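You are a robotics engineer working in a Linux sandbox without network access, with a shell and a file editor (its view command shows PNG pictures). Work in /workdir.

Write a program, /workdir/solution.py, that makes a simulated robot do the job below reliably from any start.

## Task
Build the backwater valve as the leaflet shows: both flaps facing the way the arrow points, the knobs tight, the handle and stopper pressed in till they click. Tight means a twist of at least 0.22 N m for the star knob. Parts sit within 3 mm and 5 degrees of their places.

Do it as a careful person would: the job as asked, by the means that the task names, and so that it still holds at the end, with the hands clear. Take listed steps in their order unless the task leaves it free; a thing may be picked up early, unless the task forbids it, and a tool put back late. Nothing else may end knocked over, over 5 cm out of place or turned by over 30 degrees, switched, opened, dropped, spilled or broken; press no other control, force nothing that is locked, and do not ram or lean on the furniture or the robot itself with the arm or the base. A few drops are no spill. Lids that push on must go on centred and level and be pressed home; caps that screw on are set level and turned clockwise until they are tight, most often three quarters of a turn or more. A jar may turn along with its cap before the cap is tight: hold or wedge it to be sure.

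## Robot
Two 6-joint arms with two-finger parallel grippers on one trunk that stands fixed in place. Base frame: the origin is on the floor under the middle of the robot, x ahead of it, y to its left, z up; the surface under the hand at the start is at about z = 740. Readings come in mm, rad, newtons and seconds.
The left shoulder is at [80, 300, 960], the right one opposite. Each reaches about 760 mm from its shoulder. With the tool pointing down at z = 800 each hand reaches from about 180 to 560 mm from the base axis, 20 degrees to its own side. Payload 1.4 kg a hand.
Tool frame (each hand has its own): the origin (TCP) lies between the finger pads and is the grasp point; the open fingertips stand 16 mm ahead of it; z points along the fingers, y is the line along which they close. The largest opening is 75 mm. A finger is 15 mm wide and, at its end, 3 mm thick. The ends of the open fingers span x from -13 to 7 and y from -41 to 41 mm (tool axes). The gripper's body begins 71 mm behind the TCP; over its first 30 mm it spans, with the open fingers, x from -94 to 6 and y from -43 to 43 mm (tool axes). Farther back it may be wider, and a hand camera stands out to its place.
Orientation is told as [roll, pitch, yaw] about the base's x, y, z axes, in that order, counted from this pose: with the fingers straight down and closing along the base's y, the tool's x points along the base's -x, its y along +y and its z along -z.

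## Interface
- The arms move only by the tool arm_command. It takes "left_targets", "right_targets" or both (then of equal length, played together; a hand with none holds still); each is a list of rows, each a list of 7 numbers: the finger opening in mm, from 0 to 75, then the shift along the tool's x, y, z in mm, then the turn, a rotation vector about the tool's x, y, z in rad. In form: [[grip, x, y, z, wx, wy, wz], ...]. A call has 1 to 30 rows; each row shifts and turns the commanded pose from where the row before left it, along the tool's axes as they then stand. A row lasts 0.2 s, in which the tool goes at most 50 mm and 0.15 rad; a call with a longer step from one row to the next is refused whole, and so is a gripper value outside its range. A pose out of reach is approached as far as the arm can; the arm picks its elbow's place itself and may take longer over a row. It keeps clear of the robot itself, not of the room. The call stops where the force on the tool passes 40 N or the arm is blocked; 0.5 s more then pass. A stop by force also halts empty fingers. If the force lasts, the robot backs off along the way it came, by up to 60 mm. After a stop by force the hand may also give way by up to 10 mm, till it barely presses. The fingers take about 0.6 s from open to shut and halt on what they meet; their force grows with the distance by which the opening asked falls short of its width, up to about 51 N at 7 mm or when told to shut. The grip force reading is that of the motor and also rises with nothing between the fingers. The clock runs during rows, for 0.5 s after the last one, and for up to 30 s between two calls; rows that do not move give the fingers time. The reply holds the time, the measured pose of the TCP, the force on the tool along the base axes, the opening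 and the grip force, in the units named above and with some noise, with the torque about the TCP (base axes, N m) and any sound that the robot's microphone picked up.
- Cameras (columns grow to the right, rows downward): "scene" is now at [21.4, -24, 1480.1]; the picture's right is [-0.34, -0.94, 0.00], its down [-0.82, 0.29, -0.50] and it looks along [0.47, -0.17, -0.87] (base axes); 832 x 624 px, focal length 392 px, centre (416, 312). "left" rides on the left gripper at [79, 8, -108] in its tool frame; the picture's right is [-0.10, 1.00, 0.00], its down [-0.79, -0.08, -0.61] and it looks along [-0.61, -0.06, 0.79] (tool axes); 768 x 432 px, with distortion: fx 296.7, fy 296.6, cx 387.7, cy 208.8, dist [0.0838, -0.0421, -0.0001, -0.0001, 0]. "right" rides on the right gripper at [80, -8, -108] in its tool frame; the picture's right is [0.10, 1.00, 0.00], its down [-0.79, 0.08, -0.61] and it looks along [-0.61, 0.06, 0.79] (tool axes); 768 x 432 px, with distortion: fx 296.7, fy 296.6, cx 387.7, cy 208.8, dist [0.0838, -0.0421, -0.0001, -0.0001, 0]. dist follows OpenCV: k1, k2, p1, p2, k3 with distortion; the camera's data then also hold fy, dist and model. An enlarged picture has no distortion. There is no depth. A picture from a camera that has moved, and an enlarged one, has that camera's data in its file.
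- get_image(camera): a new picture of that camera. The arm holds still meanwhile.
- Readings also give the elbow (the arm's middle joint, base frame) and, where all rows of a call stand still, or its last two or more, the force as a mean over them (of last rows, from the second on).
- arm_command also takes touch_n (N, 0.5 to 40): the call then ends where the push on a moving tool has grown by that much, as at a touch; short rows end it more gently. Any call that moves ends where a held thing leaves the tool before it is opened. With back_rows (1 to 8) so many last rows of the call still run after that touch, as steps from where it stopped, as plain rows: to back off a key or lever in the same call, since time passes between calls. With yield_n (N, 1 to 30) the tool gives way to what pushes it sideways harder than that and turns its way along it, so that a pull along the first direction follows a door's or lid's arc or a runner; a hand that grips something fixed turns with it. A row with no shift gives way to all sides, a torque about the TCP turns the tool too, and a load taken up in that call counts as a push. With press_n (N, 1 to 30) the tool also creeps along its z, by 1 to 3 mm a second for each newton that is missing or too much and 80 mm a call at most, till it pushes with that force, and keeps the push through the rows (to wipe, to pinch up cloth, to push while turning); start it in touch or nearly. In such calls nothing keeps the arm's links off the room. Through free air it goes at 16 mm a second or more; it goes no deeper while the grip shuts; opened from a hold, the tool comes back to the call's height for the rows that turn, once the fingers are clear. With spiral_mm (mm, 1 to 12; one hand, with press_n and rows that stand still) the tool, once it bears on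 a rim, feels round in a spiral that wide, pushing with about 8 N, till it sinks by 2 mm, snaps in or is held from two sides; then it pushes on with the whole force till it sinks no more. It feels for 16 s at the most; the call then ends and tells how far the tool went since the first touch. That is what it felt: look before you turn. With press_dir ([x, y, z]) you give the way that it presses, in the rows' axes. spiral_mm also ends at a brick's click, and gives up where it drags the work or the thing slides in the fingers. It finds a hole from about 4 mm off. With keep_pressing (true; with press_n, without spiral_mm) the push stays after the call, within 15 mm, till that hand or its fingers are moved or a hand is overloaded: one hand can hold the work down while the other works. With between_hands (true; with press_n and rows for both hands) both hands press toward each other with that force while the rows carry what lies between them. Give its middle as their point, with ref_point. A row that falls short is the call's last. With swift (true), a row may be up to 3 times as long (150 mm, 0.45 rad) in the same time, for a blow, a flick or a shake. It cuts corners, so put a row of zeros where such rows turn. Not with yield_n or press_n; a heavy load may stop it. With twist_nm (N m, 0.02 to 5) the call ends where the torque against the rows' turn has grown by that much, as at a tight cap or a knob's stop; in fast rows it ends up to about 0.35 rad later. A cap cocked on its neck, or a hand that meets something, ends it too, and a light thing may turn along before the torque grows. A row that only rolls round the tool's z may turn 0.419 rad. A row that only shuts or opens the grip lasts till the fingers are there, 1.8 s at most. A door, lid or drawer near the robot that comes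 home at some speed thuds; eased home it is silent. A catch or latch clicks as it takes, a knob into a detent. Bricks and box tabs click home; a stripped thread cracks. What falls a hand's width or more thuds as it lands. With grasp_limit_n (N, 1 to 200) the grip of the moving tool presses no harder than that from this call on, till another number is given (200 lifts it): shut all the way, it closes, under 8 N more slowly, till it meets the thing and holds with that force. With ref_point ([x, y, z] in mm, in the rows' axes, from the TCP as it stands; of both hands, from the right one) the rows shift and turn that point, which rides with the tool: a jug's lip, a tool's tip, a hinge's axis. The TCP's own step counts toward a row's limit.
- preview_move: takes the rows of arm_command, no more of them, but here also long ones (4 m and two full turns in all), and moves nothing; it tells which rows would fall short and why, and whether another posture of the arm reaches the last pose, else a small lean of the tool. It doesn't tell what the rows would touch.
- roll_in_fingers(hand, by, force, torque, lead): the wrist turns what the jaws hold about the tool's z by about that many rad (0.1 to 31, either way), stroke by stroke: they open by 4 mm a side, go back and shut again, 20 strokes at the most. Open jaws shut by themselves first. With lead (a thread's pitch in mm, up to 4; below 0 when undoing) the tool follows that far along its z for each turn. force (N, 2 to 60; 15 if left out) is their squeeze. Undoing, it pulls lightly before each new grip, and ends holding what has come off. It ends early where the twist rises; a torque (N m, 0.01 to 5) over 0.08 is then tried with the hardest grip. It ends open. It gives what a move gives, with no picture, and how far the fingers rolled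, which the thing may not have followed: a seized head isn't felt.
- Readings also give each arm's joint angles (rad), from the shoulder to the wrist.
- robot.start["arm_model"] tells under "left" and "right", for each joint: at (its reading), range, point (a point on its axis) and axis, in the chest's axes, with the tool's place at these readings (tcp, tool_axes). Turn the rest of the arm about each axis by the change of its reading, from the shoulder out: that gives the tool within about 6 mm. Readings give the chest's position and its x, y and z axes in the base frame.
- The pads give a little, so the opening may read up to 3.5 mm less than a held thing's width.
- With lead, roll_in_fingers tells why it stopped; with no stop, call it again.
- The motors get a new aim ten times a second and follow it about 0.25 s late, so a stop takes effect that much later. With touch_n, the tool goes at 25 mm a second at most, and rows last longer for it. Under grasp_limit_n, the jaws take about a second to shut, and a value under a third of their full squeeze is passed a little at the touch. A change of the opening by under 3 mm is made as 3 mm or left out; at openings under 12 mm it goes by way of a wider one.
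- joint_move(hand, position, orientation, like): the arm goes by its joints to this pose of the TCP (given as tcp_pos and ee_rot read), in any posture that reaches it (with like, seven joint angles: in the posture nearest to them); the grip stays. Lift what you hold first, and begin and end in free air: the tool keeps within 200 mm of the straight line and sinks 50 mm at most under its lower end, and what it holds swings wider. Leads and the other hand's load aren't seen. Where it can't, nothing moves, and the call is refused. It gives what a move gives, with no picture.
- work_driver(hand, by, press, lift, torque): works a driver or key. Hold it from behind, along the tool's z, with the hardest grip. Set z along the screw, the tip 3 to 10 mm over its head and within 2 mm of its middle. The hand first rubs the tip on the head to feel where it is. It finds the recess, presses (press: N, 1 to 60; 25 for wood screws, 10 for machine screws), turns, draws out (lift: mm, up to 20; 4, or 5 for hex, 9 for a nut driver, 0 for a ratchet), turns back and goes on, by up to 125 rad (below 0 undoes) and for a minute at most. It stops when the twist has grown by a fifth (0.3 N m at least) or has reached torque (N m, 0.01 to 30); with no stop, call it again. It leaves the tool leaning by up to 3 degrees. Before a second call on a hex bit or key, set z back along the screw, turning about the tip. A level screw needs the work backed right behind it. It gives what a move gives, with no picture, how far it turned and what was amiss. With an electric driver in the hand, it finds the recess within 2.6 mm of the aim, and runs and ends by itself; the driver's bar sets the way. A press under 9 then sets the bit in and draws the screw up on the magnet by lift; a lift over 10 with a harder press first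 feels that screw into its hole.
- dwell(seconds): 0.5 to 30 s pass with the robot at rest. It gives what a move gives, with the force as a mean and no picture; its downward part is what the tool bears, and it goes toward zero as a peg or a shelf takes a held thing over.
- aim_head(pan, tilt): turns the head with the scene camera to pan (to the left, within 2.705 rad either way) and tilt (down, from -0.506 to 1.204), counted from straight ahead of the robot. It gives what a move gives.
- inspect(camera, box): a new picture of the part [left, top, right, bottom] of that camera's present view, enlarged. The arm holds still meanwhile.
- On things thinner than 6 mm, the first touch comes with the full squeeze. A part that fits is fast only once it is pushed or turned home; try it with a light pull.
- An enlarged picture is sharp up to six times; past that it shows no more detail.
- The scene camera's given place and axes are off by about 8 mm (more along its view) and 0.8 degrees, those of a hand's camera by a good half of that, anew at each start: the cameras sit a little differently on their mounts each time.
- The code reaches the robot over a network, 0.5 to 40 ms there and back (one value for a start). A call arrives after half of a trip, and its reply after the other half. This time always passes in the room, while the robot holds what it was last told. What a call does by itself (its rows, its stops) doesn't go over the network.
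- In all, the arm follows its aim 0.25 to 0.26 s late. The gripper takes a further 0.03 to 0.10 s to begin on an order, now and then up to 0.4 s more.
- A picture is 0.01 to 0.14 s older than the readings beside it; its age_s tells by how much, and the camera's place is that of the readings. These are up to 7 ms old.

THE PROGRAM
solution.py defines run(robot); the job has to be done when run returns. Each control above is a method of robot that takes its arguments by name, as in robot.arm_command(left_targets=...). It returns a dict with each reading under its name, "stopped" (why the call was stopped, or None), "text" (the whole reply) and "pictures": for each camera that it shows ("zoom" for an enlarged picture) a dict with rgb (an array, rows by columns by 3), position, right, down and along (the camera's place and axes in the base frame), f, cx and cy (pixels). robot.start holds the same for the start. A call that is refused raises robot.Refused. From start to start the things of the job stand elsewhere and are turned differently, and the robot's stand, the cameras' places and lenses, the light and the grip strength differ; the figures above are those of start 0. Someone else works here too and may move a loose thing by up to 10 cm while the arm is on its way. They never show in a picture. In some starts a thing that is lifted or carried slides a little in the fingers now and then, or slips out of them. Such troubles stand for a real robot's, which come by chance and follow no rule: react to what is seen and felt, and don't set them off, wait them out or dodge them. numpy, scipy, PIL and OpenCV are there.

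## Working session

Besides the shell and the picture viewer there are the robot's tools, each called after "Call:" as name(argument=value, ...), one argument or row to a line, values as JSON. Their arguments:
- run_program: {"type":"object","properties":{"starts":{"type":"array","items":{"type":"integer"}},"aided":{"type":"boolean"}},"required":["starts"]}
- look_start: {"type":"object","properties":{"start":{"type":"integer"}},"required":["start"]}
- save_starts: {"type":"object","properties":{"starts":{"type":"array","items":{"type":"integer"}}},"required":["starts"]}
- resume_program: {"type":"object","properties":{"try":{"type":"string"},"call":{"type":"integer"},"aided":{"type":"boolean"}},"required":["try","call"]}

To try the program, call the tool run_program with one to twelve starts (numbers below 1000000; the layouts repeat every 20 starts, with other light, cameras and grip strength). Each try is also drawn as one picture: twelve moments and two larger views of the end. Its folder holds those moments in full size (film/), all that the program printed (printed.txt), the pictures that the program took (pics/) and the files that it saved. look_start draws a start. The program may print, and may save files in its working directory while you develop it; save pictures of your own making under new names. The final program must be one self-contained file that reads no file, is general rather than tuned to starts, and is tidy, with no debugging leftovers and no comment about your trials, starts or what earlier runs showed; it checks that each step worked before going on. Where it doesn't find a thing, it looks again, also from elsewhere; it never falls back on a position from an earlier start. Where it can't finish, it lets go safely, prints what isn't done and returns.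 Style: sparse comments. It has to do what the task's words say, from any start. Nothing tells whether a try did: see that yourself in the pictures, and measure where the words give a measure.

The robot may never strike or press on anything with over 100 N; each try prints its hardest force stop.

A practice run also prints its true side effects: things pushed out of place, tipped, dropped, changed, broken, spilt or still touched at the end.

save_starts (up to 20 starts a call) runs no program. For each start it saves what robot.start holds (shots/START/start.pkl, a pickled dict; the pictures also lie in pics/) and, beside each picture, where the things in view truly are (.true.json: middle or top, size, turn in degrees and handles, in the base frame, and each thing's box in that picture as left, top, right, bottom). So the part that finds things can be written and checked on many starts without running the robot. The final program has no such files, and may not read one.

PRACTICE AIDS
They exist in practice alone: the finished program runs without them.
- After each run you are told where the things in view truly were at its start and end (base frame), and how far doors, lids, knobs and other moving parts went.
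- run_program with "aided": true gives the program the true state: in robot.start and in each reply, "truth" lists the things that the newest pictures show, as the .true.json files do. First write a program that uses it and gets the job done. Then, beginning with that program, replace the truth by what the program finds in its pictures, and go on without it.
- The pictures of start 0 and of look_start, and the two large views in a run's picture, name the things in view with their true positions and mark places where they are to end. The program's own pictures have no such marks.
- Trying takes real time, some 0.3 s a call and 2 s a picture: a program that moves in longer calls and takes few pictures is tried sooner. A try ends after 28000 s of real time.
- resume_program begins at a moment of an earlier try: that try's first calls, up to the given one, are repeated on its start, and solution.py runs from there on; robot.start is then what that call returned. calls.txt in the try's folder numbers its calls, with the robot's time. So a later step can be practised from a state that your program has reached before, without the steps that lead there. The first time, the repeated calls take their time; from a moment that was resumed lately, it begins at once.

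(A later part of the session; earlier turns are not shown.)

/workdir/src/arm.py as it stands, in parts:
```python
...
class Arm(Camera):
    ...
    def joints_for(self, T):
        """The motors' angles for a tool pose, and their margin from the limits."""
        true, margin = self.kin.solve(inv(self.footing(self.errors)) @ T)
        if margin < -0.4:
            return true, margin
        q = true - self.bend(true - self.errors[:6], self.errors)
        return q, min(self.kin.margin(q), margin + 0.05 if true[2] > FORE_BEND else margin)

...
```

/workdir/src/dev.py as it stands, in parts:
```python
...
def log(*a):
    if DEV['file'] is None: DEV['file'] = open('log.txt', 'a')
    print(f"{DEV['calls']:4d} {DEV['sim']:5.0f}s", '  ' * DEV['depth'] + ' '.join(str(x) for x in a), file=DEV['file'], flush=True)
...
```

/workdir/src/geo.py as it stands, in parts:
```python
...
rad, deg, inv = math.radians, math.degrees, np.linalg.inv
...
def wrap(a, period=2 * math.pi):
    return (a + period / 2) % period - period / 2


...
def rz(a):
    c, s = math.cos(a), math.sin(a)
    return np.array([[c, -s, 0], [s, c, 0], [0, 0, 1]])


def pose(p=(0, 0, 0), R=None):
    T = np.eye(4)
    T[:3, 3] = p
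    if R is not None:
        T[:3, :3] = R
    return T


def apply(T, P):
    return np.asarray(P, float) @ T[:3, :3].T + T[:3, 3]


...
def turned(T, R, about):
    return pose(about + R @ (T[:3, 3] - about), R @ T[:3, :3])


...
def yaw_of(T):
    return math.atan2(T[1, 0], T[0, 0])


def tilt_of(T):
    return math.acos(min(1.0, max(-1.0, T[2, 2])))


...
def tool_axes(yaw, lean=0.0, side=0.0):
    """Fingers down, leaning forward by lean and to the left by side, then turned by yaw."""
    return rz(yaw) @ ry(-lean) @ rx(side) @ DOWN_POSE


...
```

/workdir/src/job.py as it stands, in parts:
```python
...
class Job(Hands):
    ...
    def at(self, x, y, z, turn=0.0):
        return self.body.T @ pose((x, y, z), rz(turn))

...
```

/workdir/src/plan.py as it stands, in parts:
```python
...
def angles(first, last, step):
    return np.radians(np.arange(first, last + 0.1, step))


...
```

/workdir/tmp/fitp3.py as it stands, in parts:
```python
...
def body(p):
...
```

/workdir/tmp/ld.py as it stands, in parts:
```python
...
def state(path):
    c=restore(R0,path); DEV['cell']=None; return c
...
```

```bash
cd /workdir; cat tmp/lg.sh; tmp/lg.sh 027_start1 560 596 260 | cut -c1-330
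```

```text
#!/bin/bash
# lg.sh run from to [width]
awk -v a=$2 -v b=$3 '$1>=a && $1<=b' /workdir/runs/$1/log.txt | sed -E 's/ +/ /g; s/ Tq \[[^]]*\]//; s/stopped in row [0-9]+ \([a-z]+ hand\): //; s/; the commanded pose.*//; s/ -> None//' | cut -c1-${4:-170}
 560 1058s ~ set_by_valve shape sup 0.65 n 173 moved [ 0.1 0.1 0.1 -0. 0. -0. ]
 560 1058s ~ gauge KNOB sup 0.68 n 53 moved [ 1.4 1.2 -0.1 0.5 0.1 -0.7]
 560 1058s `gauge <96.8,76.4,20.3 y-32 t1> lead [[96.8, 76.4, 20.3], [96.8, 76.2, 32.3]] true [646.0, -188.0, 922.0] y-127.0 t1 
 560 1058s `put -> (right (<97.0,77.0,40.0 y-36 t0> <97.0,77.0,24.0 y-36 t0> <97.0,77.0,18.0 y-36 t0> <97.0,77.0,11.0 y-36 t0> <97.0,77.0,11.0 y-72 t0> <97.0,77.0,11.0 y-108 t0>)) cpu 5.8
 560 1058s work_in right <97.0,77.0,18.0 y-36 t0> 2.50
 561 1065s send {} | at [106.4 67.7 38.9] lag [ 5.2 -1. 6.8] open 36.2 F [0. 0. 1.]
 561 1065s screw right (97.00 77.00) 1.26
 561 1065s start_thread right <103.8,68.4,38.2 y-59 t129> [ 648.56 -188.7 908. ]
 562 1066s send {'twist_nm': 0.25} | at [101.9 65.4 38.1] lag [ 5.4 -0.8 8.7] open 36.2 F [-0. -1. 4.]
 563 1068s R glide <100.1,66.4,47.2 y-81 t129> 30 | at [101.3 65.5 41.4] lag [-1. -1.2 -5.7] open 35.8 F [ 5. 1. -10.] 
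 564 1069s R glide <100.1,66.4,38.2 y-81 t129> 30 | at [102.2 65.8 39.1] lag [-0.6 -2.1 0.9] open 36.2 F [ 0. -0. 2.] 
 564 1069s `start_thread -> 0.39 
 565 1071s send {'twist_nm': 0.25} | at [96.3 51. 11.5] lag [-13.2 -4. -23.4] open 35.8 F [ 11. 1. -13.]
 567 1079s send {'twist_nm': 0.25} | at [97. 51.7 13. ] lag [-12.4 -4.7 -21.7] open 36.2 F [ 10. 0. -12.]
 569 1085s send {'twist_nm': 0.25} | at [96.5 52.3 7.9] lag [-12. -4.2 -26.7] open 36.2 F [ 16. 2. -15.]
 571 1092s send {'twist_nm': 0.25} | at [96.4 54. 14. ] lag [-10.3 -4.2 -20.6] open 36.2 F [ 14. 1. -12.]
 573 1099s send {'twist_nm': 0.25} | at [95.3 52.8 11.5] lag [-11.7 -3.1 -22.9] open 36.2 F [ 11. 1. -11.]
 575 1106s send {'twist_nm': 0.25} | at [96.7 52.3 10.4] lag [-12.2 -4.4 -23.5] open 36.5 F [ 8. -0. -12.]
 577 1113s send {'twist_nm': 0.25} | at [97.3 52.1 10.8] lag [-12.5 -5.1 -22.8] open 36.5 F [ 7. -3. -11.]
 579 1121s send {'twist_nm': 0.25} | at [96.8 53.2 11.3] lag [-11.5 -4.6 -22.3] open 36.5 F [ 10. -1. -12.]
 581 1127s send {'twist_nm': 0.25} | at [96. 53.8 11.4] lag [-10.9 -3.8 -22.1] open 36.5 F [ 13. 1. -14.]
 583 1134s send {'twist_nm': 0.25} | at [95.7 53.2 10.9] lag [-11.6 -3.6 -22.3] open 36.5 F [ 12. 0. -15.]
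 585 1141s send {'twist_nm': 0.25} | at [95.9 53.2 10.8] lag [-11.7 -3.8 -22.2] open 36.5 F [ 10. 1. -11.]
 587 1148s send {'twist_nm': 0.25} | at [96.3 51.5 6.9] lag [-13.4 -4.2 -25.7] open 36.5 F [ 3. -3. -16.]
 589 1155s send {'twist_nm': 0.25} | at [97.4 51.5 8.6] lag [-13.5 -5.4 -23.7] open 36.5 F [ 6. -1. -13.]
 591 1162s STOPPED the torque grew by the amount asked
 591 1162s send {'twist_nm': 0.25} | at [95.9 55.4 12. ] lag [0. 0. 0.] open 36.5 F [9. 2. 1.]
 593 1165s STOPPED the torque grew by the amount asked
 593 1165s send {'twist_nm': 0.36} | at [87.8 61.6 15. ] lag [0. 0. 0.] open 33.3 F [ 5. -0. 2.]
 594 1166s R fingers 53.70 | at [87.2 67.6 26.1] lag [ 6.2 0.6 10.5] open 53.4 F [-3. -1. 4.] 
 594 1166s leave right
 595 1168s R glide <76.2,35.8,63.1 y-128 t130> | at [79.3 31.7 51.2] lag [ -4.2 -3. -11.2] open 53.4 F [-0. -1. -2.] 
```

```bash
cd /workdir; cat src/geo.py | sed -n 95,183p; cat src/dev.py | head -120
```

```text
def tilt_of(T):
    return math.acos(min(1.0, max(-1.0, T[2, 2])))


def gap(A, B):
    return np.linalg.norm(A[:3, 3] - B[:3, 3]), np.linalg.norm(rotvec(A[:3, :3].T @ B[:3, :3]))


def blend(A, B, s):
    return pose(A[:3, 3] + s * (B[:3, 3] - A[:3, 3]), A[:3, :3] @ rot(s * rotvec(A[:3, :3].T @ B[:3, :3])))


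def tool_axes(yaw, lean=0.0, side=0.0):
    """Fingers down, leaning forward by lean and to the left by side, then turned by yaw."""
    return rz(yaw) @ ry(-lean) @ rx(side) @ DOWN_POSE


# ---------------------------------------------------------------- arm kinematics

UPPER, FORE, WRIST, FORE_BEND = 264.0, 252.25, 74.0, 0.2402
WRIST_IN_TOOL = vec(-44.0, 0.0, -166.3)


class Kinematics:
    """Joints: heading, shoulder, elbow, wrist pitch, wrist yaw (0 straight), roll; signs as on the right arm."""

    def __init__(self, start, hand):
        model = start["arm_model"][hand]
        points = np.array(model["point"])
        self.base = vec(points[0, 0], points[0, 1], points[1, 2] + start["chest position"][2])
        self.offset = float(np.linalg.norm(points[1, :2] - points[0, :2]))
        self.sign = 1.0 if hand == "right" else -1.0
        limits = np.array(model["range"])
        ends = np.array([self.from_reading(limits[:, k]) for k in (0, 1)])
        self.low, self.high = ends.min(0), ends.max(0)
        self.low[2] = FORE_BEND

    def from_reading(self, a):
        s = self.sign
        return vec(s * a[0], a[1], a[3], a[4], s * (a[5] - math.pi / 2), s * a[6])

    def margin(self, q):
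        """In rad; a tenth also stands for 10 mm short of the full stretch."""
        stretch = (UPPER + FORE) / 800 * (q[..., 2] - FORE_BEND) ** 2
        return np.minimum(np.minimum(q - self.low, self.high - q).min(-1), stretch)

    def chain(self, q):
        """Shoulder, elbow, wrist pitch and wrist points, and the tool's pose."""
        H = rz(q[0])
        pts = [self.base + H[:, 0] * self.offset]
        for length, a in ((UPPER, q[1]), (FORE, q[1] + q[2] - FORE_BEND), (WRIST, q[1] + q[2] + q[3])):
            pts.append(pts[-1] + H @ vec(math.sin(a), 0, math.cos(a)) * length)
        R = H @ ry(q[1] + q[2] + q[3]) @ rx(q[4]) @ rz(q[5])
        return np.array(pts), pose(pts[-1] - R @ WRIST_IN_TOOL, R)

    def forward(self, q):
        return self.chain(q)[1]

    def solve(self, T):
        """Joints for tool poses, and how far (rad) they stay from their limits; below 0 when out of reach."""
        R = T[..., :3, :3]
        x, y, z = np.moveaxis(T[..., :3, 3] + R @ WRIST_IN_TOOL - self.base, -1, 0)
        heading = np.arctan2(y, x)
        c, s = np.cos(heading), np.sin(heading)
        across = c[..., None] * R[..., 1, :] - s[..., None] * R[..., 0, :]
        pitch = np.arctan2(c * R[..., 0, 2] + s * R[..., 1, 2], R[..., 2, 2]) % (2 * math.pi)
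        r, z = np.hypot(x, y) - self.offset - WRIST * np.sin(pitch), z - WRIST * np.cos(pitch)
        d = np.hypot(r, z)
        bend = np.arccos(np.clip((d * d - UPPER ** 2 - FORE ** 2) / (2 * UPPER * FORE), -1, 1))
        shoulder = np.arctan2(r, z) - np.arctan2(FORE * np.sin(bend), UPPER + FORE * np.cos(bend))
        q = np.stack([heading, shoulder, bend + FORE_BEND, wrap(pitch - shoulder - bend - FORE_BEND),
                      -np.arcsin(np.clip(across[..., 2], -1, 1)), np.arctan2(across[..., 0], across[..., 1])], -1)
        return q, np.where(d > UPPER + FORE, (UPPER + FORE - d) / 100, self.margin(q))

    def levers(self, q, point):
        """How a point of the tool moves (mm) per rad of each joint."""
        return np.array([apply(self.forward(q + d), point) - apply(self.forward(q - d), point) for d in np.eye(6) / 2000]) * 1000

    def load(self, q):
        """Rough torques (N m) that the arm's own weight puts on its joints."""
        pts, T = self.chain(q)
        at = np.array([*(pts[:-1] + pts[1:]) / 2, pts[3], apply(T, (-40, 0, -100))])
        weight = vec(13.7, 9.8, 4.4, 3.9, 6.9) / 1000
        carried, moment = np.cumsum(weight[::-1])[::-1], np.cumsum((at * weight[:, None])[::-1], 0)[::-1]
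        arm = moment - pts[[0, 1, 2, 3, 3]] * carried[:, None]
        across = vec(-math.sin(q[0]), math.cos(q[0]), 0)
        axes = np.array([across, across, across, T[:3, :3] @ rz(-q[5])[:, 0], T[:3, 2]])
        return np.r_[0.0, axes[:, 1] * arm[:, 0] - axes[:, 0] * arm[:, 1]]


# ================================================================ DEV ONLY
import pickle, os, sys, time, traceback, resource
np.set_printoptions(precision=2, suppress=True, linewidth=220)
DEV = dict(calls=0, depth=0, t0=time.time(), cpu=time.process_time(), sim=0, cell=None, truth={}, text='', file=None, pics=0)
def log(*a):
    if DEV['file'] is None: DEV['file'] = open('log.txt', 'a')
    print(f"{DEV['calls']:4d} {DEV['sim']:5.0f}s", '  ' * DEV['depth'] + ' '.join(str(x) for x in a), file=DEV['file'], flush=True)
def fmt(x): return np.r_[x[:3], np.degrees(x[3:])]
def name_of(o): return next((n for n, v in globals().items() if v is o), 'shape')
def local(T):
    c = DEV['cell']
    return T if c is None or c.body is None else inv(c.body.T) @ T
def brief(o):
    if isinstance(o, (Thing, Camera)): return o.name
    if isinstance(o, np.ndarray) and o.shape == (4, 4):
        T = local(o); return f"<{T[0,3]:.1f},{T[1,3]:.1f},{T[2,3]:.1f} y{deg(yaw_of(T)):.0f} t{deg(tilt_of(T)):.0f}>"
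    if isinstance(o, np.ndarray): return str(o.round(2)) if o.size < 8 else '[..]'
    if type(o).__name__ == 'Grip': return f"w{o.width:.0f}({np.round(apply(o.T,(0,0,14))).astype(int).tolist()} {deg(math.acos(max(-1, min(1, -o.T[2,2])))):.0f})".replace(', ', ',')
    if type(o).__name__ == 'Sort': return name_of(o.shape)
    if isinstance(o, Fit): return f"fit{o.support:.2f}/{o.count}"
    if isinstance(o, (float, np.floating)): return f'{o:.2f}'
    if isinstance(o, (list, tuple)): return '(' + ' '.join(map(brief, o[:8])) + ')'
    if isinstance(o, (str, int, bool, np.bool_, np.integer)) or o is None: return str(o)[:90]
    return '.'
def overlay(name, view, items, sp=4):
    im = view.rgb.copy()
    for k, (s, T) in enumerate(items):
        if s.lines:
            for u, v in view.edges_of(s, T, sp)[1]: im[int(round(v)), int(round(u))] = [(0, 255, 0), (0, 255, 255), (255, 0, 255)][k % 3]
    cv2.imwrite(f"{name}.jpg", im[..., ::-1], [cv2.IMWRITE_JPEG_QUALITY, 90])
class Pk(pickle.Pickler):
    def persistent_id(s, o):
        if o is s.robot: return 'robot'
        if isinstance(o, (Shape, type)) or type(o).__name__ == 'Sort':
            for n, v in globals().items():
                if v is o: return n
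class Un(pickle.Unpickler):
    def persistent_load(s, n): return s.robot if n == 'robot' else globals()[n]
def dump(path, o):
    with open(path, 'wb') as f:
        p = Pk(f); p.robot = DEV['cell'].robot; p.dump(o)
def checkpoint(tag):
    dump(f"state_{DEV['calls']}.pkl", DEV['cell']); log(f"=== CHECKPOINT {tag} real {time.time() - DEV['t0']:.0f}s cpu {time.process_time() - DEV['cpu']:.0f}s pics {DEV['pics']} rss {resource.getrusage(resource.RUSAGE_SELF).ru_maxrss // 1024} MB")
def restore(robot, path):
    u = Un(open(path, 'rb')); u.robot = robot; DEV['cell'] = u.load(); DEV['calls'] = int(path.split('_')[-1][:-4])
    return DEV['cell']
def noted(path):
    u = Un(open(path, 'rb')); u.robot = None; d = u.load(); v = d['view']; rgb = cv2.imdecode(v.rgb, 1)
    d['view'] = View(dict(rgb=rgb, f=v.f, cx=v.c[0] + .5, cy=v.c[1] + .5), v.T); d['view'].blocks = v.blocks; d['view'].free = d['view'].free & (rgb.max(2) > 0)
    return d
def note(tag, view, shape, fit, **kw):
    overlay(f"o{DEV['calls']:04d}_{tag}", view, [(shape, fit.T)])
    v = copy.copy(view); v.tone = v.free = None; v.maps = {}; v.rgb = cv2.imencode('.png', view.rgb)[1]
    dump(f"n{DEV['calls']:04d}_{tag}.pkl", dict(view=v, shape=shape, fit=fit, **kw))
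def traced(cls, name, after=None, quiet=False):
    if cls is None or not hasattr(cls, name): return
    inner = getattr(cls, name)
    def outer(self, *a, **kw):
        head = f"{getattr(self, 'name', '')[:1].upper()} {name} {' '.join(map(brief, a))} {' '.join(k + '=' + brief(v) for k, v in kw.items())}".strip()
        if not quiet: log(head)
        DEV['depth'] += 1; t = time.process_time()
        try: r = inner(self, *a, **kw)
        except Trouble as e:
            log('TROUBLE in', name, ':', e); raise
        finally: DEV['depth'] -= 1
        t = time.process_time() - t
        if quiet or r is not None or after: log(head if quiet else '`' + name, '->', brief(r), after(self, r, *a) if after else '', f'cpu {t:.1f}' if t > 1.5 else '')
        return r
    setattr(cls, name, outer)
def status(arm, *_):
    return f"| at {apply(local(arm.place()), (0, 0, 0)).round(1)} lag {(arm.read[:3, 3] - arm.aim[:3, 3]).round(1)} open {arm.opening} F {arm.force.round(0)} Tq {arm.torque}"
_call = Cell.call
def dev_call(self, tool, **kw):
    DEV['calls'] += 1; DEV['cell'] = self; DEV['pics'] += tool in ('inspect', 'get_image')
    robot = self.robot
    class Spy:
        Refused = robot.Refused
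        def __getattr__(s, n):
            def f(**k):
                r = getattr(robot, n)(**k); DEV['sim'] = r.get('time_s', DEV['sim']); DEV['text'] = r['text']
                t = r.get('truth') or []
                if t: DEV['truth'] = t.get('things', []) if isinstance(t, dict) else t
                if r.get('stopped'): log('   STOPPED', r['stopped'][:200])
                for line in r['text'].split('\n'):
                    if any(w in line.lower() for w in ('heard', 'out of reach', 'fell short', 'left the')): log('   TEXT', line[:200])
                return r
            return f
    self.robot = Spy()
    try: return _call(self, tool, **kw)
    finally: self.robot = robot
Cell.call = dev_call
_find_edges = find_edges
def find_edges(shape, T, views, loose, centre=None, *a, **kw):
    fit = _find_edges(shape, T, views, loose, centre, *a, **kw)
    if DEV['cell'] is not None:
        tag = sys._getframe(1).f_code.co_name
        log(f"~ {tag} {name_of(shape)} sup {fit.support:.2f} n {fit.count} moved", fmt(twist_between(T, fit.T, fit.centre)).round(1))
        note(tag + '_' + name_of(shape), views[0], shape, fit, prior=T, loose=loose)
    return fit
_round = right_way_round
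def right_way_round(sort, fit, view):
    f = _round(sort, fit, view)
    log(f"~ way {name_of(sort.shape)} sup {f.support:.2f} n {f.count} share", np.round(view.share(sort.shape, f.T, sort.colour), 2), brief(f.T))
    note('way_' + name_of(sort.shape), view, sort.shape, f)
    return f
def true_check(c):
    for t in c.things.values():
        if t.name in SORTS: log('  thing', t.name, brief(t.T), t.middle().round(1), f'yaw {deg(yaw_of(t.T)):.1f}', getattr(t, 'tone', ''))
    log('  body', c.body.T[:3, 3].round(1), f'{deg(yaw_of(c.body.T)):.2f}')
for n in ('travel', 'glide', 'settle', 'fingers'): traced(Arm, n, status, True)
for n in ('guesses',): traced(Bench, n, None, True)
for n in ('confirm', 'scan', 'uncover', 'peer', 'search', 'stow', 'find_body', 'review'): traced(Bench, n)
traced(Bench, 'calibrate', lambda c, r, arm: f"errors {np.degrees(arm.errors[:6]).round(1)} {arm.errors[18:21].round(1)} n {len(arm.sightings)}")
traced(Bench, 'survey', lambda c, r: (true_check(c), checkpoint('survey')) and '')
for n in ('grab', 'take', 'lay', 'hand_over', 'line_up', 'put', 'leave', 'clear_off', 'post_watcher', 'locate', 'examine', 'screw', 'press', 'work_in', 'lower', 'start_thread', 'set_down', 'hold_in_place', 'recover', 'give_up', 'fetch', 'look_on_lid'): traced(globals().get('Job'), n)
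traced(globals().get('Job'), 'spot', None, True)
def true_at(c, thing):
    """Truth against the believed middle, corrected by the survey's offset (aided runs only)."""
```

```bash
cd /workdir; cat tmp/ld.py; ls runs/027_start1 | grep -v '^[on]0' | head -30; grep -n "^ *5[67][0-9]" runs/027_start1/calls.txt | head -12 | cut -c1-300; sed -n 120,165p src/dev.py
```

```text
import os,sys;os.environ['MODS']='geo vis parts hand arm sur plan act job'
exec(open('/workdir/dv.py').read());exec(open('/workdir/src/dev.py').read())
DEV['file']=open('/dev/null','w')
class R0: start=None; Refused=Exception
def state(path):
    c=restore(R0,path); DEV['cell']=None; return c
note=lambda *a,**k:None
calls.txt
film
film.png
log.txt
pics
printed.txt
solution.py
state_136.pkl
state_199.pkl
state_242.pkl
state_363.pkl
state_534.pkl
state_659.pkl
state_72.pkl
state_763.pkl
state_860.pkl
state_910.pkl
state_969.pkl
560:560 1058.4 s inspect
561:561 1064.6 s arm_command
562:562 1066.3 s arm_command
563:563 1067.9 s arm_command
564:564 1069.0 s arm_command
565:565 1071.1 s arm_command
566:566 1075.8 s arm_command
567:567 1078.6 s arm_command
568:568 1082.7 s arm_command
569:569 1085.3 s arm_command
570:570 1090.0 s arm_command
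571:571 1092.5 s arm_command
    """Truth against the believed middle, corrected by the survey's offset (aided runs only)."""
    key = {'steel gate': 'steel flap', 'black gate': 'black flap', 'lid': 'valve lid', 'gasket': 'lid gasket', 'stopper': 'stopper', 'handle': 'handle'}.get(thing.name, 'star knob')
    ts = [t for t in DEV['truth'] if key in t['name']]
    if not ts: return ''
    t = min(ts, key=lambda t: math.dist(t['centre'], thing.middle()))
    return f"true {t['centre']} y{t['yaw']} t{t.get('tilt')}"
traced(globals().get('Job'), 'gauge', lambda c, r, arm, lead, w: f"{brief(arm.held.T)} lead {apply(local(arm.held.T), lead).round(1).tolist()} {true_at(c, arm.held)}")
traced(globals().get('Job'), 'clasp', lambda c, r, arm, *a: status(arm), True)
if 'Job' in globals():
    _solve = Planner.solve
    def solve(self, **kw):
        t = time.process_time()
        try: plan = _solve(self, **kw)
        except Trouble:
            log('NO PLAN', self.thing.name, brief(self.thing.T), 'pick', np.isfinite(self.rest[0]).sum(), 'put', np.isfinite(self.put.min(0)).sum()); raise
        log(f'PLAN {self.thing.name} {self.total:.1f} cpu {time.process_time() - t:.1f}:', ' '.join(brief(s) if s[0] != 'put' else 'put ' + brief(s[1][2 % len(s[1])]) for s in plan)); return plan
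    Planner.solve = solve
    _persist = Job.persist
    def persist(self, step, *a, **kw):
        if a: log('=== STEP', a[0])
        r = _persist(self, step, *a, **kw)
        if a:
            self.done.append(a[0]); checkpoint(a[0] + ' done'); self.done.pop()
        return r
    Job.persist = persist
    _send = Arm.send
    def send(self, aims, grips=None, **kw):
        r = _send(self, aims, grips, **kw)
        if 'twist_nm' in kw or sys._getframe(1).f_code.co_name in ('press', 'work_in'): log('send', {k: v for k, v in kw.items() if k != 'press_dir'}, status(self))
        return r
    Arm.send = send
    _run = run
    def run(robot):
        try: _run(robot)
        except Exception: log(traceback.format_exc()); print(traceback.format_exc()[-600:]); checkpoint('crash')
        print('calls', DEV['calls'], 'pics', DEV['pics'], 'real', round(time.time() - DEV['t0']), 'rss', resource.getrusage(resource.RUSAGE_SELF).ru_maxrss // 1024)
    def resume(robot, path, skip=()):
        global Job
        job = restore(robot, path); job.clicked = set(job.clicked); [setattr(t, 'missed', []) for t in job.things.values()]; [setattr(a, 'askew', False) for a in job.arms]; job.done += list(skip)
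        try:
            for name, step, *arguments in job.steps():
                if name not in job.done:
                    job.persist(step, name, *arguments); job.done.append(name)
            print('built')
        except Trouble as why: print('Stopped', why); job.give_up()
        except Exception: log(traceback.format_exc()); print(traceback.format_exc()[-600:]); checkpoint('crash')
```

```bash
cd /workdir; cat src/plan.py
```

```text
# ---------------------------------------------------------------- grips and how to chain them

Grip = collections.namedtuple("Grip", "T width opening cost")
Kind = collections.namedtuple("Kind", "grips lift middle spare spin", defaults=(10, 0))
EXTRA_LEG = 2.0
ROOM, SCANT_ROOM = 2.0, -1.2  # the shapes are drawn generously, so a thing in a tight spot is still tried for
MEETING_ROOM = ((300, -200, 980), (520, 200, 1150))


def pinch(tip, R, width, cost=0.0, spare=14.0):
    """The grip that has the fingertips at this point of a thing."""
    return Grip(pose(vec(*tip) - 14 * R[:, 2], R), width, min(OPEN, width + spare), cost)


def tip_drop(lean):
    return 2 * math.cos(lean) + 6.5 * abs(math.sin(lean))


def angles(first, last, step):
    return np.radians(np.arange(first, last + 0.1, step))


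def gate_grips():
    for yaw, lean in itertools.product((0, math.pi), angles(-90, 90, 7.5)):
        for depth, cost in ((7, 0.0), (1, 0.5))[:1 + (abs(lean) > 1)]:
            tip = rz(yaw) @ vec(depth * math.sin(lean), 0, 118.5 + tip_drop(lean))
            yield pinch(tip, tool_axes(yaw, lean), 44, cost)
    for yaw, lean in itertools.product((-math.pi / 2, math.pi / 2), angles(-60, 75, 15)):
        yield pinch(rz(yaw) @ vec(10 * math.sin(lean), 0, 111.5 + tip_drop(lean)), tool_axes(yaw, lean), 14)
    for y, z, off, flip in itertools.product((-41, 41), (22, 97), angles(-45, 45, 7.5), (0, math.pi)):
        inward = math.atan2(-math.copysign(1, y), math.copysign(1, z - 60))
        yield pinch((0, y, z), tool_axes(math.pi / 2, inward + off) @ rz(flip), 6, 0.4, 20)


def gasket_grips():
    for lean, flip, side in itertools.product(angles(0, 82.5, 7.5), (0, math.pi), (-1, 1)):
        z, flat = tip_drop(lean) - 5.5, lean > 0.8
        for y in (-40, -20, 0, 20, 40):
            yield pinch((96 * side, y, z), tool_axes(math.pi / 2 + flip, lean), 28, (y / 50) ** 2 + flat, 12)
        for x in () if flat else (-30, 0, 30):
            yield pinch((x, 77 * side, z), tool_axes(flip, lean), 26, (x / 50) ** 2, 12)


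def lid_grips():
    for lean, flip, y in itertools.product(angles(-15, 52.5, 7.5), (0, math.pi), (-20, 0)):
        tip = vec(BAR, 0, 12 + tip_drop(lean)) + rz(flip) @ vec(0, y + 14 * math.sin(lean), 0)
        yield pinch(tip, tool_axes(math.pi / 2 + flip, lean), 14, abs(y) / 30, 20)
    for lean, yaw in itertools.product(angles(0, 45, 15), angles(0, 345, 15)):
        swivel = 6 * math.cos(yaw) ** 4
        yield pinch((TEST, 0, 10.5 + tip_drop(lean)), tool_axes(yaw, lean), 36, 3.0 + swivel)
        yield pinch((LOCK, 0, 10.5 + tip_drop(lean)), tool_axes(yaw, lean), 23, 3.5 + swivel)


def grips_from_below(depth, width):
    """For a round part that has landed on its head."""
    for lean, yaw in itertools.product(angles(0, 45, 15), angles(0, 330, 30)):
        yield pinch((0, 0, depth - tip_drop(lean)), rx(math.pi) @ tool_axes(yaw, lean), width, 1.5)


def knob_grips():
    for lean, yaw in itertools.product(angles(-15, 52.5, 7.5), angles(0, 354, 6)):
        across = LOBE_AT * np.sin(np.arange(5) * FIFTH - yaw)
        tip = rz(yaw) @ vec(4 * math.sin(lean) - 4 * math.cos(lean), (across.max() + across.min()) / 2, 6 + tip_drop(lean))
        askew = abs(wrap(yaw - math.pi / 2, FIFTH / 2)) > 0.05
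        yield pinch(tip, tool_axes(yaw, lean), np.ptp(across) + 2 * LOBE, 0.3 * askew + 0.2 * abs(lean))
    yield from grips_from_below(9.0, 18)


def handle_grips():
    for lean, flip in itertools.product(angles(-180, 172.5, 7.5), (0, math.pi)):
        R = tool_axes(math.pi / 2 + flip, lean)
        for depth in (7, 3, 0):
            yield pinch(vec(0, 0, 48.5) + R @ vec(1, 0, depth), R, 56, (7 - depth) / 8, 12)
        for z in (15, 9):
            yield pinch(vec(0, 0, z) + R @ vec(1, 0, 5), R, 11, 2.5 - z / 10)
        R = rx(math.pi / 2) @ tool_axes(flip, lean)
        for x in (-21, 21):
            yield pinch(vec(x, 0, 48.5) + R @ vec(1, 0, 4), R, 16.5, 1.2)


def stopper_grips():
    for lean, yaw in itertools.product(angles(-15, 52.5, 7.5), angles(0, 345, 15)):
        yield pinch((0, 0, 18 + tip_drop(lean)), tool_axes(yaw, lean), 26, spare=18)
    yield from grips_from_below(8.0, 24)


@functools.lru_cache(None)
def kind_of(shape):
    """How a shape is handled: its grips, the lift that frees it, its middle, the spare opening, and how it may spin in a grip."""
    kind = {GATE: Kind(gate_grips, 50, 62 * UP), GASKET: Kind(gasket_grips, 25, 0 * UP), LID: Kind(lid_grips, 25, 5 * UP),
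            KNOB: Kind(knob_grips, 30, 15 * UP, 17, 0.12), HANDLE: Kind(handle_grips, 35, 40 * UP), STOPPER: Kind(stopper_grips, 35, 16 * UP)}[shape]

    def free(grip):
        openings = (grip.opening, grip.width + 7)[:1 + (shape is HANDLE)]
        return all(shape.clearance(apply(grip.T, hand_shape("left", round(opening)).cloud)) > 1.2 + 2 * k for k, opening in enumerate(openings))

    return kind._replace(grips=list(filter(free, kind.grips())))


def backed(T, by=BACK_OFF, up=1.0):
    """Tool poses drawn back along the fingers, and up."""
    way = up * UP - T[..., :3, 2]
    return shifted(T, way * by / np.linalg.norm(way, axis=-1, keepdims=True))


def lift_off(arm, thing, T, way, obstacles):
    """The shift that lifts a gripped thing, and the room for it: straight up, or else the way the hand came."""
    for shift in kind_of(thing.shape).lift * np.array([UP, way])[:1 + (way[2] > 0.6 and thing.shape is not GATE)]:
        room = min(arm.room_at(shifted(T, share * shift), obstacles, 50) for share in (0.5, 1))
        if room > 2:
            break
    return shift, room


def strain(margin):
    return np.where(margin > 0.035, 1.5 * np.clip(1 - margin / 0.35, 0, 1) ** 3, np.inf)


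class Planner:
    """Finds the holds that take a thing to a goal: one, or more by way of the bench or from hand to hand.

    A hold is a number that stands for an arm and a grip. A goal is a cost and the poses that the thing passes through."""

    def __init__(self, cell, thing, goals):
        self.cell, self.thing, self.goals, self.kind = cell, thing, goals, kind_of(thing.shape)
        self.holder = next((arm for arm in cell.arms if arm.held is thing), None)
        self.grips = list(self.kind.grips)
        if self.holder:
            self.grips.append(self.holder.hold._replace(T=inv(self.holder.grasp)))
        self.G = np.array([g.T for g in self.grips])
        self.slack = 0.045 * (np.arange(len(self.G)) == len(self.kind.grips))  # a hold that is had already is not given up lightly
        self.obstacles = cell.obstacles(without=[thing])
        self.cost = np.tile([g.cost for g in self.grips], 2)
        self.put = np.array([cost + self.strains(np.array(poses)).max(0) for cost, poses in goals])
        self.places = [thing.T]
        self.rest = self.resting(self.places)
        for arm, grip in thing.missed:
            alike = np.abs(self.G[:, :3, :3] - grip.T[:3, :3]).max((1, 2)) < 0.2
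            self.rest[0] += 3 * np.outer([other is arm for other in cell.arms], alike).ravel()
        self.swap, self.checked = None, {}

    def hold(self, h):
        return self.cell.arms[h // len(self.grips)], self.grips[h % len(self.grips)]

    def strains(self, poses, change=lambda T: T, slack=0.0):
        parts = (change(some[:, None] @ self.G) for some in batches(poses, 100))
        return np.block([[strain(arm.margins(T) + slack + self.slack) for arm in self.cell.arms] for T in parts])

    def resting(self, places):
        poses = np.array(places)
        corners = np.concatenate(hand_shape("left", OPEN).corners)
        lowest = np.array([(poses[:, 2] @ G @ np.c_[corners, np.ones(len(corners))].T).min(1) for G in self.G]).T
        cost = np.maximum.reduce([self.strains(poses), np.minimum(self.strains(poses, backed, 0.02) / 2, 1.0),
                                  self.strains(poses, lambda T: shifted(T, self.kind.lift * UP), 0.03) / 2])
        return np.where(np.tile(lowest, 2) > TABLE + 2, cost, np.inf)

    def add_bench(self):
        self.places += self.cell.free_places(self.thing)
        self.rest = np.r_[self.rest[:1], self.resting(self.places)[1:]]

    def add_air(self):
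        rng, n = np.random.default_rng(1), len(self.grips)
        self.air = np.array([pose(p - R @ self.kind.middle, R) for p, R in
                             zip(rng.uniform(*MEETING_ROOM, (5000, 3)), Rotation.random(5000, rng).as_matrix())])
        twist = self.air[:, 2, :3] @ np.cross(self.G[:, :3, 1], self.kind.middle - self.G[:, :3, 3]).T / 60
        self.aloft = np.maximum(self.strains(self.air), self.strains(self.air, lambda T: backed(T, 60, 0))) + np.tile(twist ** 2, 2)
        like = np.exp(-8 * self.aloft)
        pairs = -np.log(like[:, :n].T @ like[:, n:] + 1e-300) / 8
        self.swap = np.full((2 * n, 2 * n), np.inf)
        self.swap[:n, n:] = np.where(pairs < 20, np.maximum(pairs, 0), np.inf)
        self.swap[n:, :n] = self.swap[:n, n:].T

    # ---- checks, made only for the steps that a chain would use

    def room_to_take(self, h, P, least):
        arm, grip = self.hold(h)
        T = P @ grip.T
        room = arm.room_at(T, self.obstacles, grip.opening)
        if room > least:
            way, out = arm.way_out(T, self.obstacles + [(self.thing.shape, P)], grip.opening)
            room = min(room, out, lift_off(arm, self.thing, T, way, self.obstacles)[1])
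        return room

    def room_to_put(self, h, k):
        arm, grip = self.hold(h)
        tools = [P @ grip.T for P in self.goals[k][1]]
        return min(arm.room_at(T, self.obstacles, grip.width + self.kind.spare - 2) for T in tools + [backed(tools[-1], 40)])

    def room_between(self, a, b):
        (giver, g), (taker, t) = self.hold(a), self.hold(b)
        pairs = [(g.T, g.width, backed(t.T, d, 0), t.opening) for d in (0, 30)]
        pairs += [(backed(g.T, d, 0), g.width + 8, t.T, t.width) for d in (0, 30)]
        room = 60.0
        for A, wide_a, B, wide_b in pairs:
            if room > 4:
                room = min(room, giver.shape(wide_a).clearance(apply(inv(A) @ B, taker.shape(wide_b).cloud), within=15))
        return min(room, *(self.thing.shape.clearance(apply(backed(x.T, d, 0), taker.shape(x.opening).cloud)) + 3
                           for x in (g, t) for d in (15, 35))) if room > 4 else room

    def meeting(self, a, b):
        (giver, g), (taker, t) = self.hold(a), self.hold(b)
        cost = self.aloft[:, a] + self.aloft[:, b]
        for k in np.argsort(cost)[:12]:
            P = self.air[k]
            load = apply(inv(g.T), self.thing.shape.cloud)
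            if np.isfinite(cost[k]) and giver.room_at(P @ g.T, self.obstacles, g.opening, load) > 30:
                links = giver.bodies(giver.joints_for(P @ g.T)[0])[1:]
                if min(taker.room_at(backed(P @ t.T, d, 0), self.obstacles + links, t.opening) for d in (0, 60)) > 20:
                    return P

    def passes(self, step):
        """Checks a step; one that fails is struck out, and one with little room costs more."""
        if step not in self.checked:
            what, h, k = step
            table, at = {"place": (self.rest, (k, h)), "put": (self.put, (k, h)), "pass": (self.swap, (h, k))}[what]
            least = SCANT_ROOM if (what, k) == ("place", 0) else ROOM
            room = (self.room_to_take(h, self.places[k], least) if what == "place" else
                    self.room_to_put(h, k) if what == "put" else self.room_between(h, k) - 2)
            self.checked[step] = self.meeting(h, k) if what == "pass" and room > least else room
            extra = np.inf if room <= least or self.checked[step] is None else np.interp(room, (SCANT_ROOM, 1, ROOM, 5), (16, 4, 0.3, 0))
            table[at] += extra
            return extra == 0
        return True

    # ---- search

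    def first_cost(self):
        """What the best hold on the thing costs where it is."""
        while True:
            h = int(np.argmin(self.rest[0] + self.cost))
            if np.isinf(self.rest[0, h]) or self.passes(("place", h, 0)):
                return self.rest[0, h] + self.cost[h]

    def chain(self):
        direct = self.put.min(0)
        value, by_bench, by_air = self.cost + direct, np.full(len(direct), np.inf), np.full(len(direct), np.inf)
        for _ in range(3 if len(self.places) > 1 or self.swap is not None else 0):
            if len(self.places) > 1:
                onward = (self.rest[1:] + value).min(1)
                by_bench = (self.rest[1:] + onward[:, None]).min(0) + EXTRA_LEG
            if self.swap is not None:
                by_air = (self.swap + value).min(1) + 1.5 * EXTRA_LEG
            value = self.cost + np.minimum.reduce([direct, by_bench, by_air])
        if self.holder:
            h = (self.cell.arms.index(self.holder) + 1) * len(self.grips) - 1
            total, steps = value[h], []
        else:
            h = int(np.argmin(self.rest[0] + value))
            total, steps = self.rest[0, h] + value[h], [("place", h, 0)]
        while np.isfinite(total) and len(steps) < 12:
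            way = np.argmin([direct[h], by_bench[h], by_air[h]])
            if way == 0:
                return total, steps + [("put", h, int(np.argmin(self.put[:, h])))]
            if way == 1:
                k = 1 + int(np.argmin(self.rest[1:, h] + onward))
                after = int(np.argmin(self.rest[k] + value))
                steps += [("place", h, k), ("place", after, k)]
            else:
                after = int(np.argmin(self.swap[h] + value))
                steps.append(("pass", h, after))
            h = after
        return np.inf, None

    def best(self):
        for _ in range(2500):
            total, steps = self.chain()
            if steps is None or all([self.passes(step) for step in steps]):
                return total, steps
        return np.inf, None

    def solve(self, direct=False):
        """Steps: ("take", arm, grip), ("lay", pose), ("pass", pose, arm, grip) and at last ("put", goal's poses)."""
        total, steps = self.best()
        for widen, bound in ((self.add_bench, 1.5 * EXTRA_LEG), (self.add_air, 4 * EXTRA_LEG)):
            if total > bound and not direct:
                widen()
                total, steps = self.best()
        if steps is None:
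            raise Trouble(f"no way found to bring the {self.thing.name} to its place")
        self.total, holding, plan = total, bool(self.holder), []
        for step in steps:
            what, h, k = step
            if what == "place":
                plan.append(("lay", self.places[k]) if holding else ("take", *self.hold(h)))
                holding = not holding
            else:
                plan.append(("put", self.goals[k][1]) if what == "put" else ("pass", self.checked[step], *self.hold(k)))
        return plan
```

```bash
cd /workdir; cat > tmp/t8.py <<'E'
exec(open('/workdir/tmp/ld.py').read())
c=state('/workdir/runs/027_start1/state_534.pkl')
arm=c.arms[1]
print('low',arm.kin.low,'high',arm.kin.high, 'errors',np.degrees(arm.errors[:6]))
# tool pose at stroke start
import re
for l in open('/workdir/runs/027_start1/log.txt'):
    if re.match(r' 5(3[5-9]|[45]\d) ',l) and ('PLAN' in l or 'clasp' in l): print(l[:260])
axis=c.at(97,77,18)[:3,3]
best=None
for yaw in angles(0,359,1):
  for side in angles(-30,30,2):
    R=c.body.T[:3,:3]@tool_axes(yaw,rad(51),side)
    T=pose(c.at(103.8,68.4,38.2)[:3,3],R); L=inv(c.body.T)@T
    e=abs(wrap(yaw_of(L)-rad(-59)))+abs(tilt_of(L)-rad(129))+abs(side)
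    if best is None or e<best[0]: best=(e,T,yaw,side)
print(best[0],deg(best[2]),deg(best[3]));T=best[1]
for a in angles(0,84,12):
    q,m=arm.joints_for(turned(T,rz(-a),axis)); print(round(deg(a)),q.round(2),round(float(m),3), apply(inv(c.body.T),turned(T,rz(-a),axis)[:3,3]).round(1))
E
python3 tmp/t8.py; tmp/lg.sh 027_start1 594 612 200 | grep -v '~' | head -30
```

```text
low [-2.58 -1.54  0.24 -1.54 -1.54 -2.06] high [3.02 2.06 3.05 1.54 1.54 2.06] errors [-0.19 -0.22 -0.26 -2.99 -1.79  2.91]
 535  1019s   PLAN knob 2 0.2 cpu 0.1: (take right w37([0,2,12] 52)) put <97.0,77.0,18.0 y-24 t0>

 545  1034s       clasp right knob 2 w37([0,2,12] 52) -> None | at [ 342.2 -167.5 -129.3] lag [ 1.   0.1 -0.3] open 36.2 F [-1. -0. -1.] Tq [-0.01 -0.01  0.02] 

 547  1035s   PLAN knob 2 0.2 cpu 0.0: put <97.0,77.0,18.0 y-36 t0>

4.440892098500626e-16 121.0 0.0
0 [ 0.12  0.77  1.18  0.4  -0.3  -0.33] 0.572 [103.8  68.4  38.2]
12 [ 0.17  0.73  1.26  0.32 -0.11 -0.16] 0.67 [101.9  67.2  38.2]
24 [0.21 0.72 1.27 0.31 0.09 0.  ] 0.688 [99.7 66.4 38.2]
36 [0.26 0.74 1.22 0.36 0.29 0.17] 0.625 [97.4 66.  38.2]
48 [0.3  0.81 1.11 0.48 0.47 0.35] 0.483 [95.2 66.2 38.2]
60 [0.34 0.92 0.88 0.7  0.64 0.55] 0.264 [93.  66.8 38.2]
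72 [0.36 1.24 0.24 1.18 0.77 0.8 ] -0.028 [90.9 67.9 38.2]
84 [0.38 1.25 0.24 1.38 0.87 1.09] -0.387 [89.2 69.3 38.2]
 594 1166s R fingers 53.70 | at [87.2 67.6 26.1] lag [ 6.2 0.6 10.5] open 53.4 F [-3. -1. 4.] 
 594 1166s leave right
 595 1168s R glide <76.2,35.8,63.1 y-128 t130> | at [79.3 31.7 51.2] lag [ -4.2 -3. -11.2] open 53.4 F [-0. -1. -2.] 
 597 1177s L travel [ 1.2 -0.3 1.7 1.2 0. 0. ] | at [-630.2 -421.1 196.2] lag [-0.7 -0.3 0.7] open 53.1 F [ 1. 1. -0.] 
 598 1183s R travel [-1.2 -0.3 1.7 1.2 0. 0. ] | at [ 464. -423.1 204.8] lag [-0.4 -1.6 2.9] open 53.4 F [-0. 0. -0.] 
 598 1183s examine knob 2 <97.0,77.0,11.0 y47 t0> (1.50 0.30)
 600 1188s R travel [ 0.04 0.58 1.14 0.95 -0.23 1.62] 50 | at [111.1 4. 127.9] lag [-0.6 0.6 2.3] open 53.4 F [ 0. -0. 1.] 
 602 1194s R travel [-1.2 -0.3 1.7 1.2 0. 0. ] | at [ 460.5 -424.6 198.9] lag [-1.9 1.9 -3.1] open 53.4 F [ 1. -0. 1.] 
 604 1202s L travel [-0.41 0.88 0.77 0.63 0.54 -1.63] 50 | at [-31.1 13.4 154.8] lag [2.3 2.7 1.5] open 53.1 F [-2. 1. -1.] 
 607 1210s L travel [ 1.2 -0.3 1.7 1.2 0. 0. ] | at [-629.6 -419.8 193.2] lag [ 0.6 -0.9 -2.3] open 53.1 F [-1. 0. -0.] 
 607 1210s `examine -> False 
 607 1210s recover
 607 1210s clear_off left
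 607 1210s clear_off right
 607 1210s clear_off left
 607 1210s clear_off right
 607 1210s locate knob 2 <97.0,77.0,15.0 y0 t0> (1.50 0.30)
 607 1210s scan scene (leaflet knob 3 knob 4 handle stopper block)
 608 1210s review . (leaflet knob 3 knob 4 handle stopper block)
 608 1210s search (lid gasket steel gate black gate knob 1 knob 2 knob 3 knob 4)
 608 1210s `locate -> knob 2 
 608 1210s hold_in_place knob 2 ((0.00 (<97.3,77.2,15.4 y51 t1> <97.3,77.2,15.4 y15 t1> <97.3,77.2,15.4 y-21 t1>)) (0.70 (<97.3,77.2,15.4 y51 t1> <97.3,77.2,15.4 y33 t1> <97.3,77.2,15.4 y15 t1>)))
 608 1210s PLAN knob 2 0.3 cpu 0.0: (take right w37([1,1,12] 52)) put <97.3,77.2,15.4 y-21 t1>
 608 1210s grab knob 2 right w37([1,1,12] 52)
 609 1211s R fingers 50.60 | at [ 459.9 -425.3 199. ] lag [-0.5 0.4 0.3] open 50.2 F [-1. 0. 0.] 
 610 1217s R travel <126.4,55.4,90.4 y-39 t128> | at [128.8 55.8 91.2] lag [ 0.3 -2.5 0.8] open 50.2 F [-2. -1. 1.] 
 611 1217s spot right knob 2 (8 8 2.50 0.01 0.01 0.10) -> <95.5,77.1,15.8 y52 t0> 
 612 1219s R glide <113.0,64.9,59.2 y-38 t128> 60 touch_n=14 | at [114.9 63.9 57.8] lag [-0.9 -2. -1.4] open 50.2 F [1. 0. 1.] 
```

```bash
cd /workdir; tmp/lg.sh 027_start1 544 561 200 | cut -c1-200
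```

```text
 544 1033s R settle <342.1,-168.1,-128.8 y-66 t127> 1.20 -> 0.83 | at [ 342.4 -168.8 -129.3] lag [-0.3 -0.1 -0.3] open 50.9 F [-1. 0. 0.] 
 545 1034s R fingers 0 | at [ 342.2 -167.5 -129.3] lag [ 1. 0.1 -0.3] open 36.2 F [-1. -0. -1.] 
 545 1034s clasp right knob 2 w37([0,2,12] 52) | at [ 342.2 -167.5 -129.3] lag [ 1. 0.1 -0.3] open 36.2 F [-1. -0. -1.] 
 545 1034s `grab -> True 
 546 1035s R glide <342.2,-167.5,-99.3 y-65 t127> 50 | at [ 341.3 -168. -99.1] lag [-0.4 0.9 0.2] open 36.2 F [ 0. 0. -1.] 
 546 1035s R settle <342.2,-167.5,-99.3 y-65 t127> 4 tries=2 -> 1.01 | at [ 341.3 -168. -99.1] lag [-0.2 0.4 0.1] open 36.2 F [ 0. 0. -1.] 
 547 1035s ~ regard KNOB sup 0.84 n 129 moved [ 1.1 0.6 0.6 0.5 -1.5 -4.7]
 547 1035s ~ regard KNOB sup 0.84 n 128 moved [ 1.3 1. 0.6 0.2 -1.5 6.3]
 547 1035s PLAN knob 2 0.2 cpu 0.0: put <97.0,77.0,18.0 y-36 t0>
 548 1042s R travel <105.4,69.7,60.1 y-50 t129> | at [106. 70.5 59.3] lag [ 0.9 -0.5 -0.8] open 36.2 F [-5. -0. -1.] 
 548 1042s post_watcher right (<97.0,77.0,40.0 y-36 t0> <97.0,77.0,24.0 y-36 t0> <97.0,77.0,18.0 y-36 t0> <97.0,77.0,11.0 y-36 t0> <97.0,77.0,11.0 y-72 t0> <97.0,77.0,11.0 y-108 t0>) [[ 0. 0. 0.]
 550 1052s L travel [-0.79 0.32 1.47 0.71 -0.05 1.28] 40 | at [ -80.5 -133.5 128.6] lag [-1.3 0.7 -0.9] open 53.1 F [ 0. 0. -0.] 
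 550 1052s `post_watcher -> left cpu 2.1
 550 1052s gauge right [[ 0. 0. 0.]
 551 1052s ~ regard KNOB sup 0.81 n 99 moved [ 0.5 0.3 0.5 1.1 -1. 4.6]
 551 1052s ~ regard KNOB sup 0.81 n 99 moved [ 0.5 0.2 0.5 1.1 -1. 4.7]
 551 1052s ~ set_by_valve shape sup 0.58 n 378 moved [ 0.5 0.4 -0.1 0.5 0.1 0.5]
 552 1052s ~ set_by_valve shape sup 0.66 n 175 moved [-2.3 -0.2 1.2 -0.6 0.1 -0.2]
 552 1052s ~ gauge KNOB sup 0.79 n 57 moved [ 1. 0. -0.8 -0.1 0.6 -3.4]
 552 1052s `gauge <98.4,77.9,39.0 y-31 t1> lead [[98.4, 77.9, 39.0], [98.3, 78.1, 51.0]] true [647.0, -189.0, 942.0] y-122.0 t2 
 552 1052s line_up right <97.0,77.0,24.0 y-36 t0> [[ 0. 0. 0.]
 553 1054s R glide <103.3,69.2,44.2 y-55 t128> 40 | at [104.1 70.4 43.2] lag [ 1.1 -0.7 -0.9] open 36.2 F [ 1. 0. -1.] 
 554 1055s R settle <103.3,69.2,44.2 y-55 t128> 1.00 [[ 9.64 0.76 20.33]
 554 1055s gauge right [[ 0. 0. 0.]
 555 1055s ~ regard KNOB sup 0.77 n 88 moved [-0.6 -0.6 -0.1 -0.7 0.7 5.3]
 555 1055s ~ regard KNOB sup 0.76 n 88 moved [-0.7 -0.7 -0.1 -0.7 0.8 5.3]
 555 1055s ~ set_by_valve shape sup 0.59 n 491 moved [ 0.4 1.7 -0.1 0.3 0. 0.2]
 556 1055s ~ set_by_valve shape sup 0.65 n 177 moved [ 0.1 -0. -0. -0. 0.1 -0.1]
 556 1055s ~ gauge KNOB sup 0.82 n 50 moved [ 1.7 0.9 0.2 0.8 -0.2 -3.7]
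 556 1055s `gauge <97.4,77.1,24.1 y-36 t1> lead [[97.4, 77.1, 24.1], [97.3, 77.1, 36.1]] true [647.0, -188.0, 926.0] y-127.0 t1 
 556 1055s R settle <104.4,68.5,44.2 y-55 t128> 0.60 [[ 9.07 1.48 21.25]
 556 1055s lower right <97.0,77.0,18.0 y-36 t0> 6
 557 1057s R glide <104.4,68.5,38.3 y-55 t128> 20 touch_n=14 | at [104.8 68.3 41.2] lag [-0.1 -0.5 2.9] open 36.2 F [-0. 0. -0.] 
 558 1058s R glide <104.4,68.5,38.2 y-55 t128> 20 touch_n=14 | at [104.7 68. 40.2] lag [-0.4 -0.4 2. ] open 36.2 F [ 1. -0. 0.] 
 558 1058s `lower -> True 
 558 1058s gauge right [[ 0. 0. 0.]
 559 1058s ~ regard KNOB sup 0.81 n 102 moved [-1.3 -1.2 0.2 0.4 -0.6 6.1]
 559 1058s ~ regard KNOB sup 0.80 n 103 moved [-1.5 -1.4 0.2 0.4 -0.6 5.9]
 559 1058s ~ set_by_valve shape sup 0.61 n 521 moved [ 0.3 -0.2 -0.3 0.1 0.1 0. ]
 560 1058s ~ set_by_valve shape sup 0.65 n 173 moved [ 0.1 0.1 0.1 -0. 0. -0. ]
 560 1058s ~ gauge KNOB sup 0.68 n 53 moved [ 1.4 1.2 -0.1 0.5 0.1 -0.7]
 560 1058s `gauge <96.8,76.4,20.3 y-32 t1> lead [[96.8, 76.4, 20.3], [96.8, 76.2, 32.3]] true [646.0, -188.0, 922.0] y-127.0 t1 
 560 1058s `put -> (right (<97.0,77.0,40.0 y-36 t0> <97.0,77.0,24.0 y-36 t0> <97.0,77.0,18.0 y-36 t0> <97.0,77.0,11.0 y-36 t0> <97.0,77.0,11.0 y-72 t0> <97.0,77.0,11.0 y-108 t0>)) cpu 5.8
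 560 1058s work_in right <97.0,77.0,18.0 y-36 t0> 2.50
 561 1065s send {} | at [106.4 67.7 38.9] lag [ 5.2 -1. 6.8] open 36.2 F [0. 0. 1.]
 561 1065s screw right (97.00 77.00) 1.26
 561 1065s start_thread right <103.8,68.4,38.2 y-59 t129> [ 648.56 -188.7 908. ]
```

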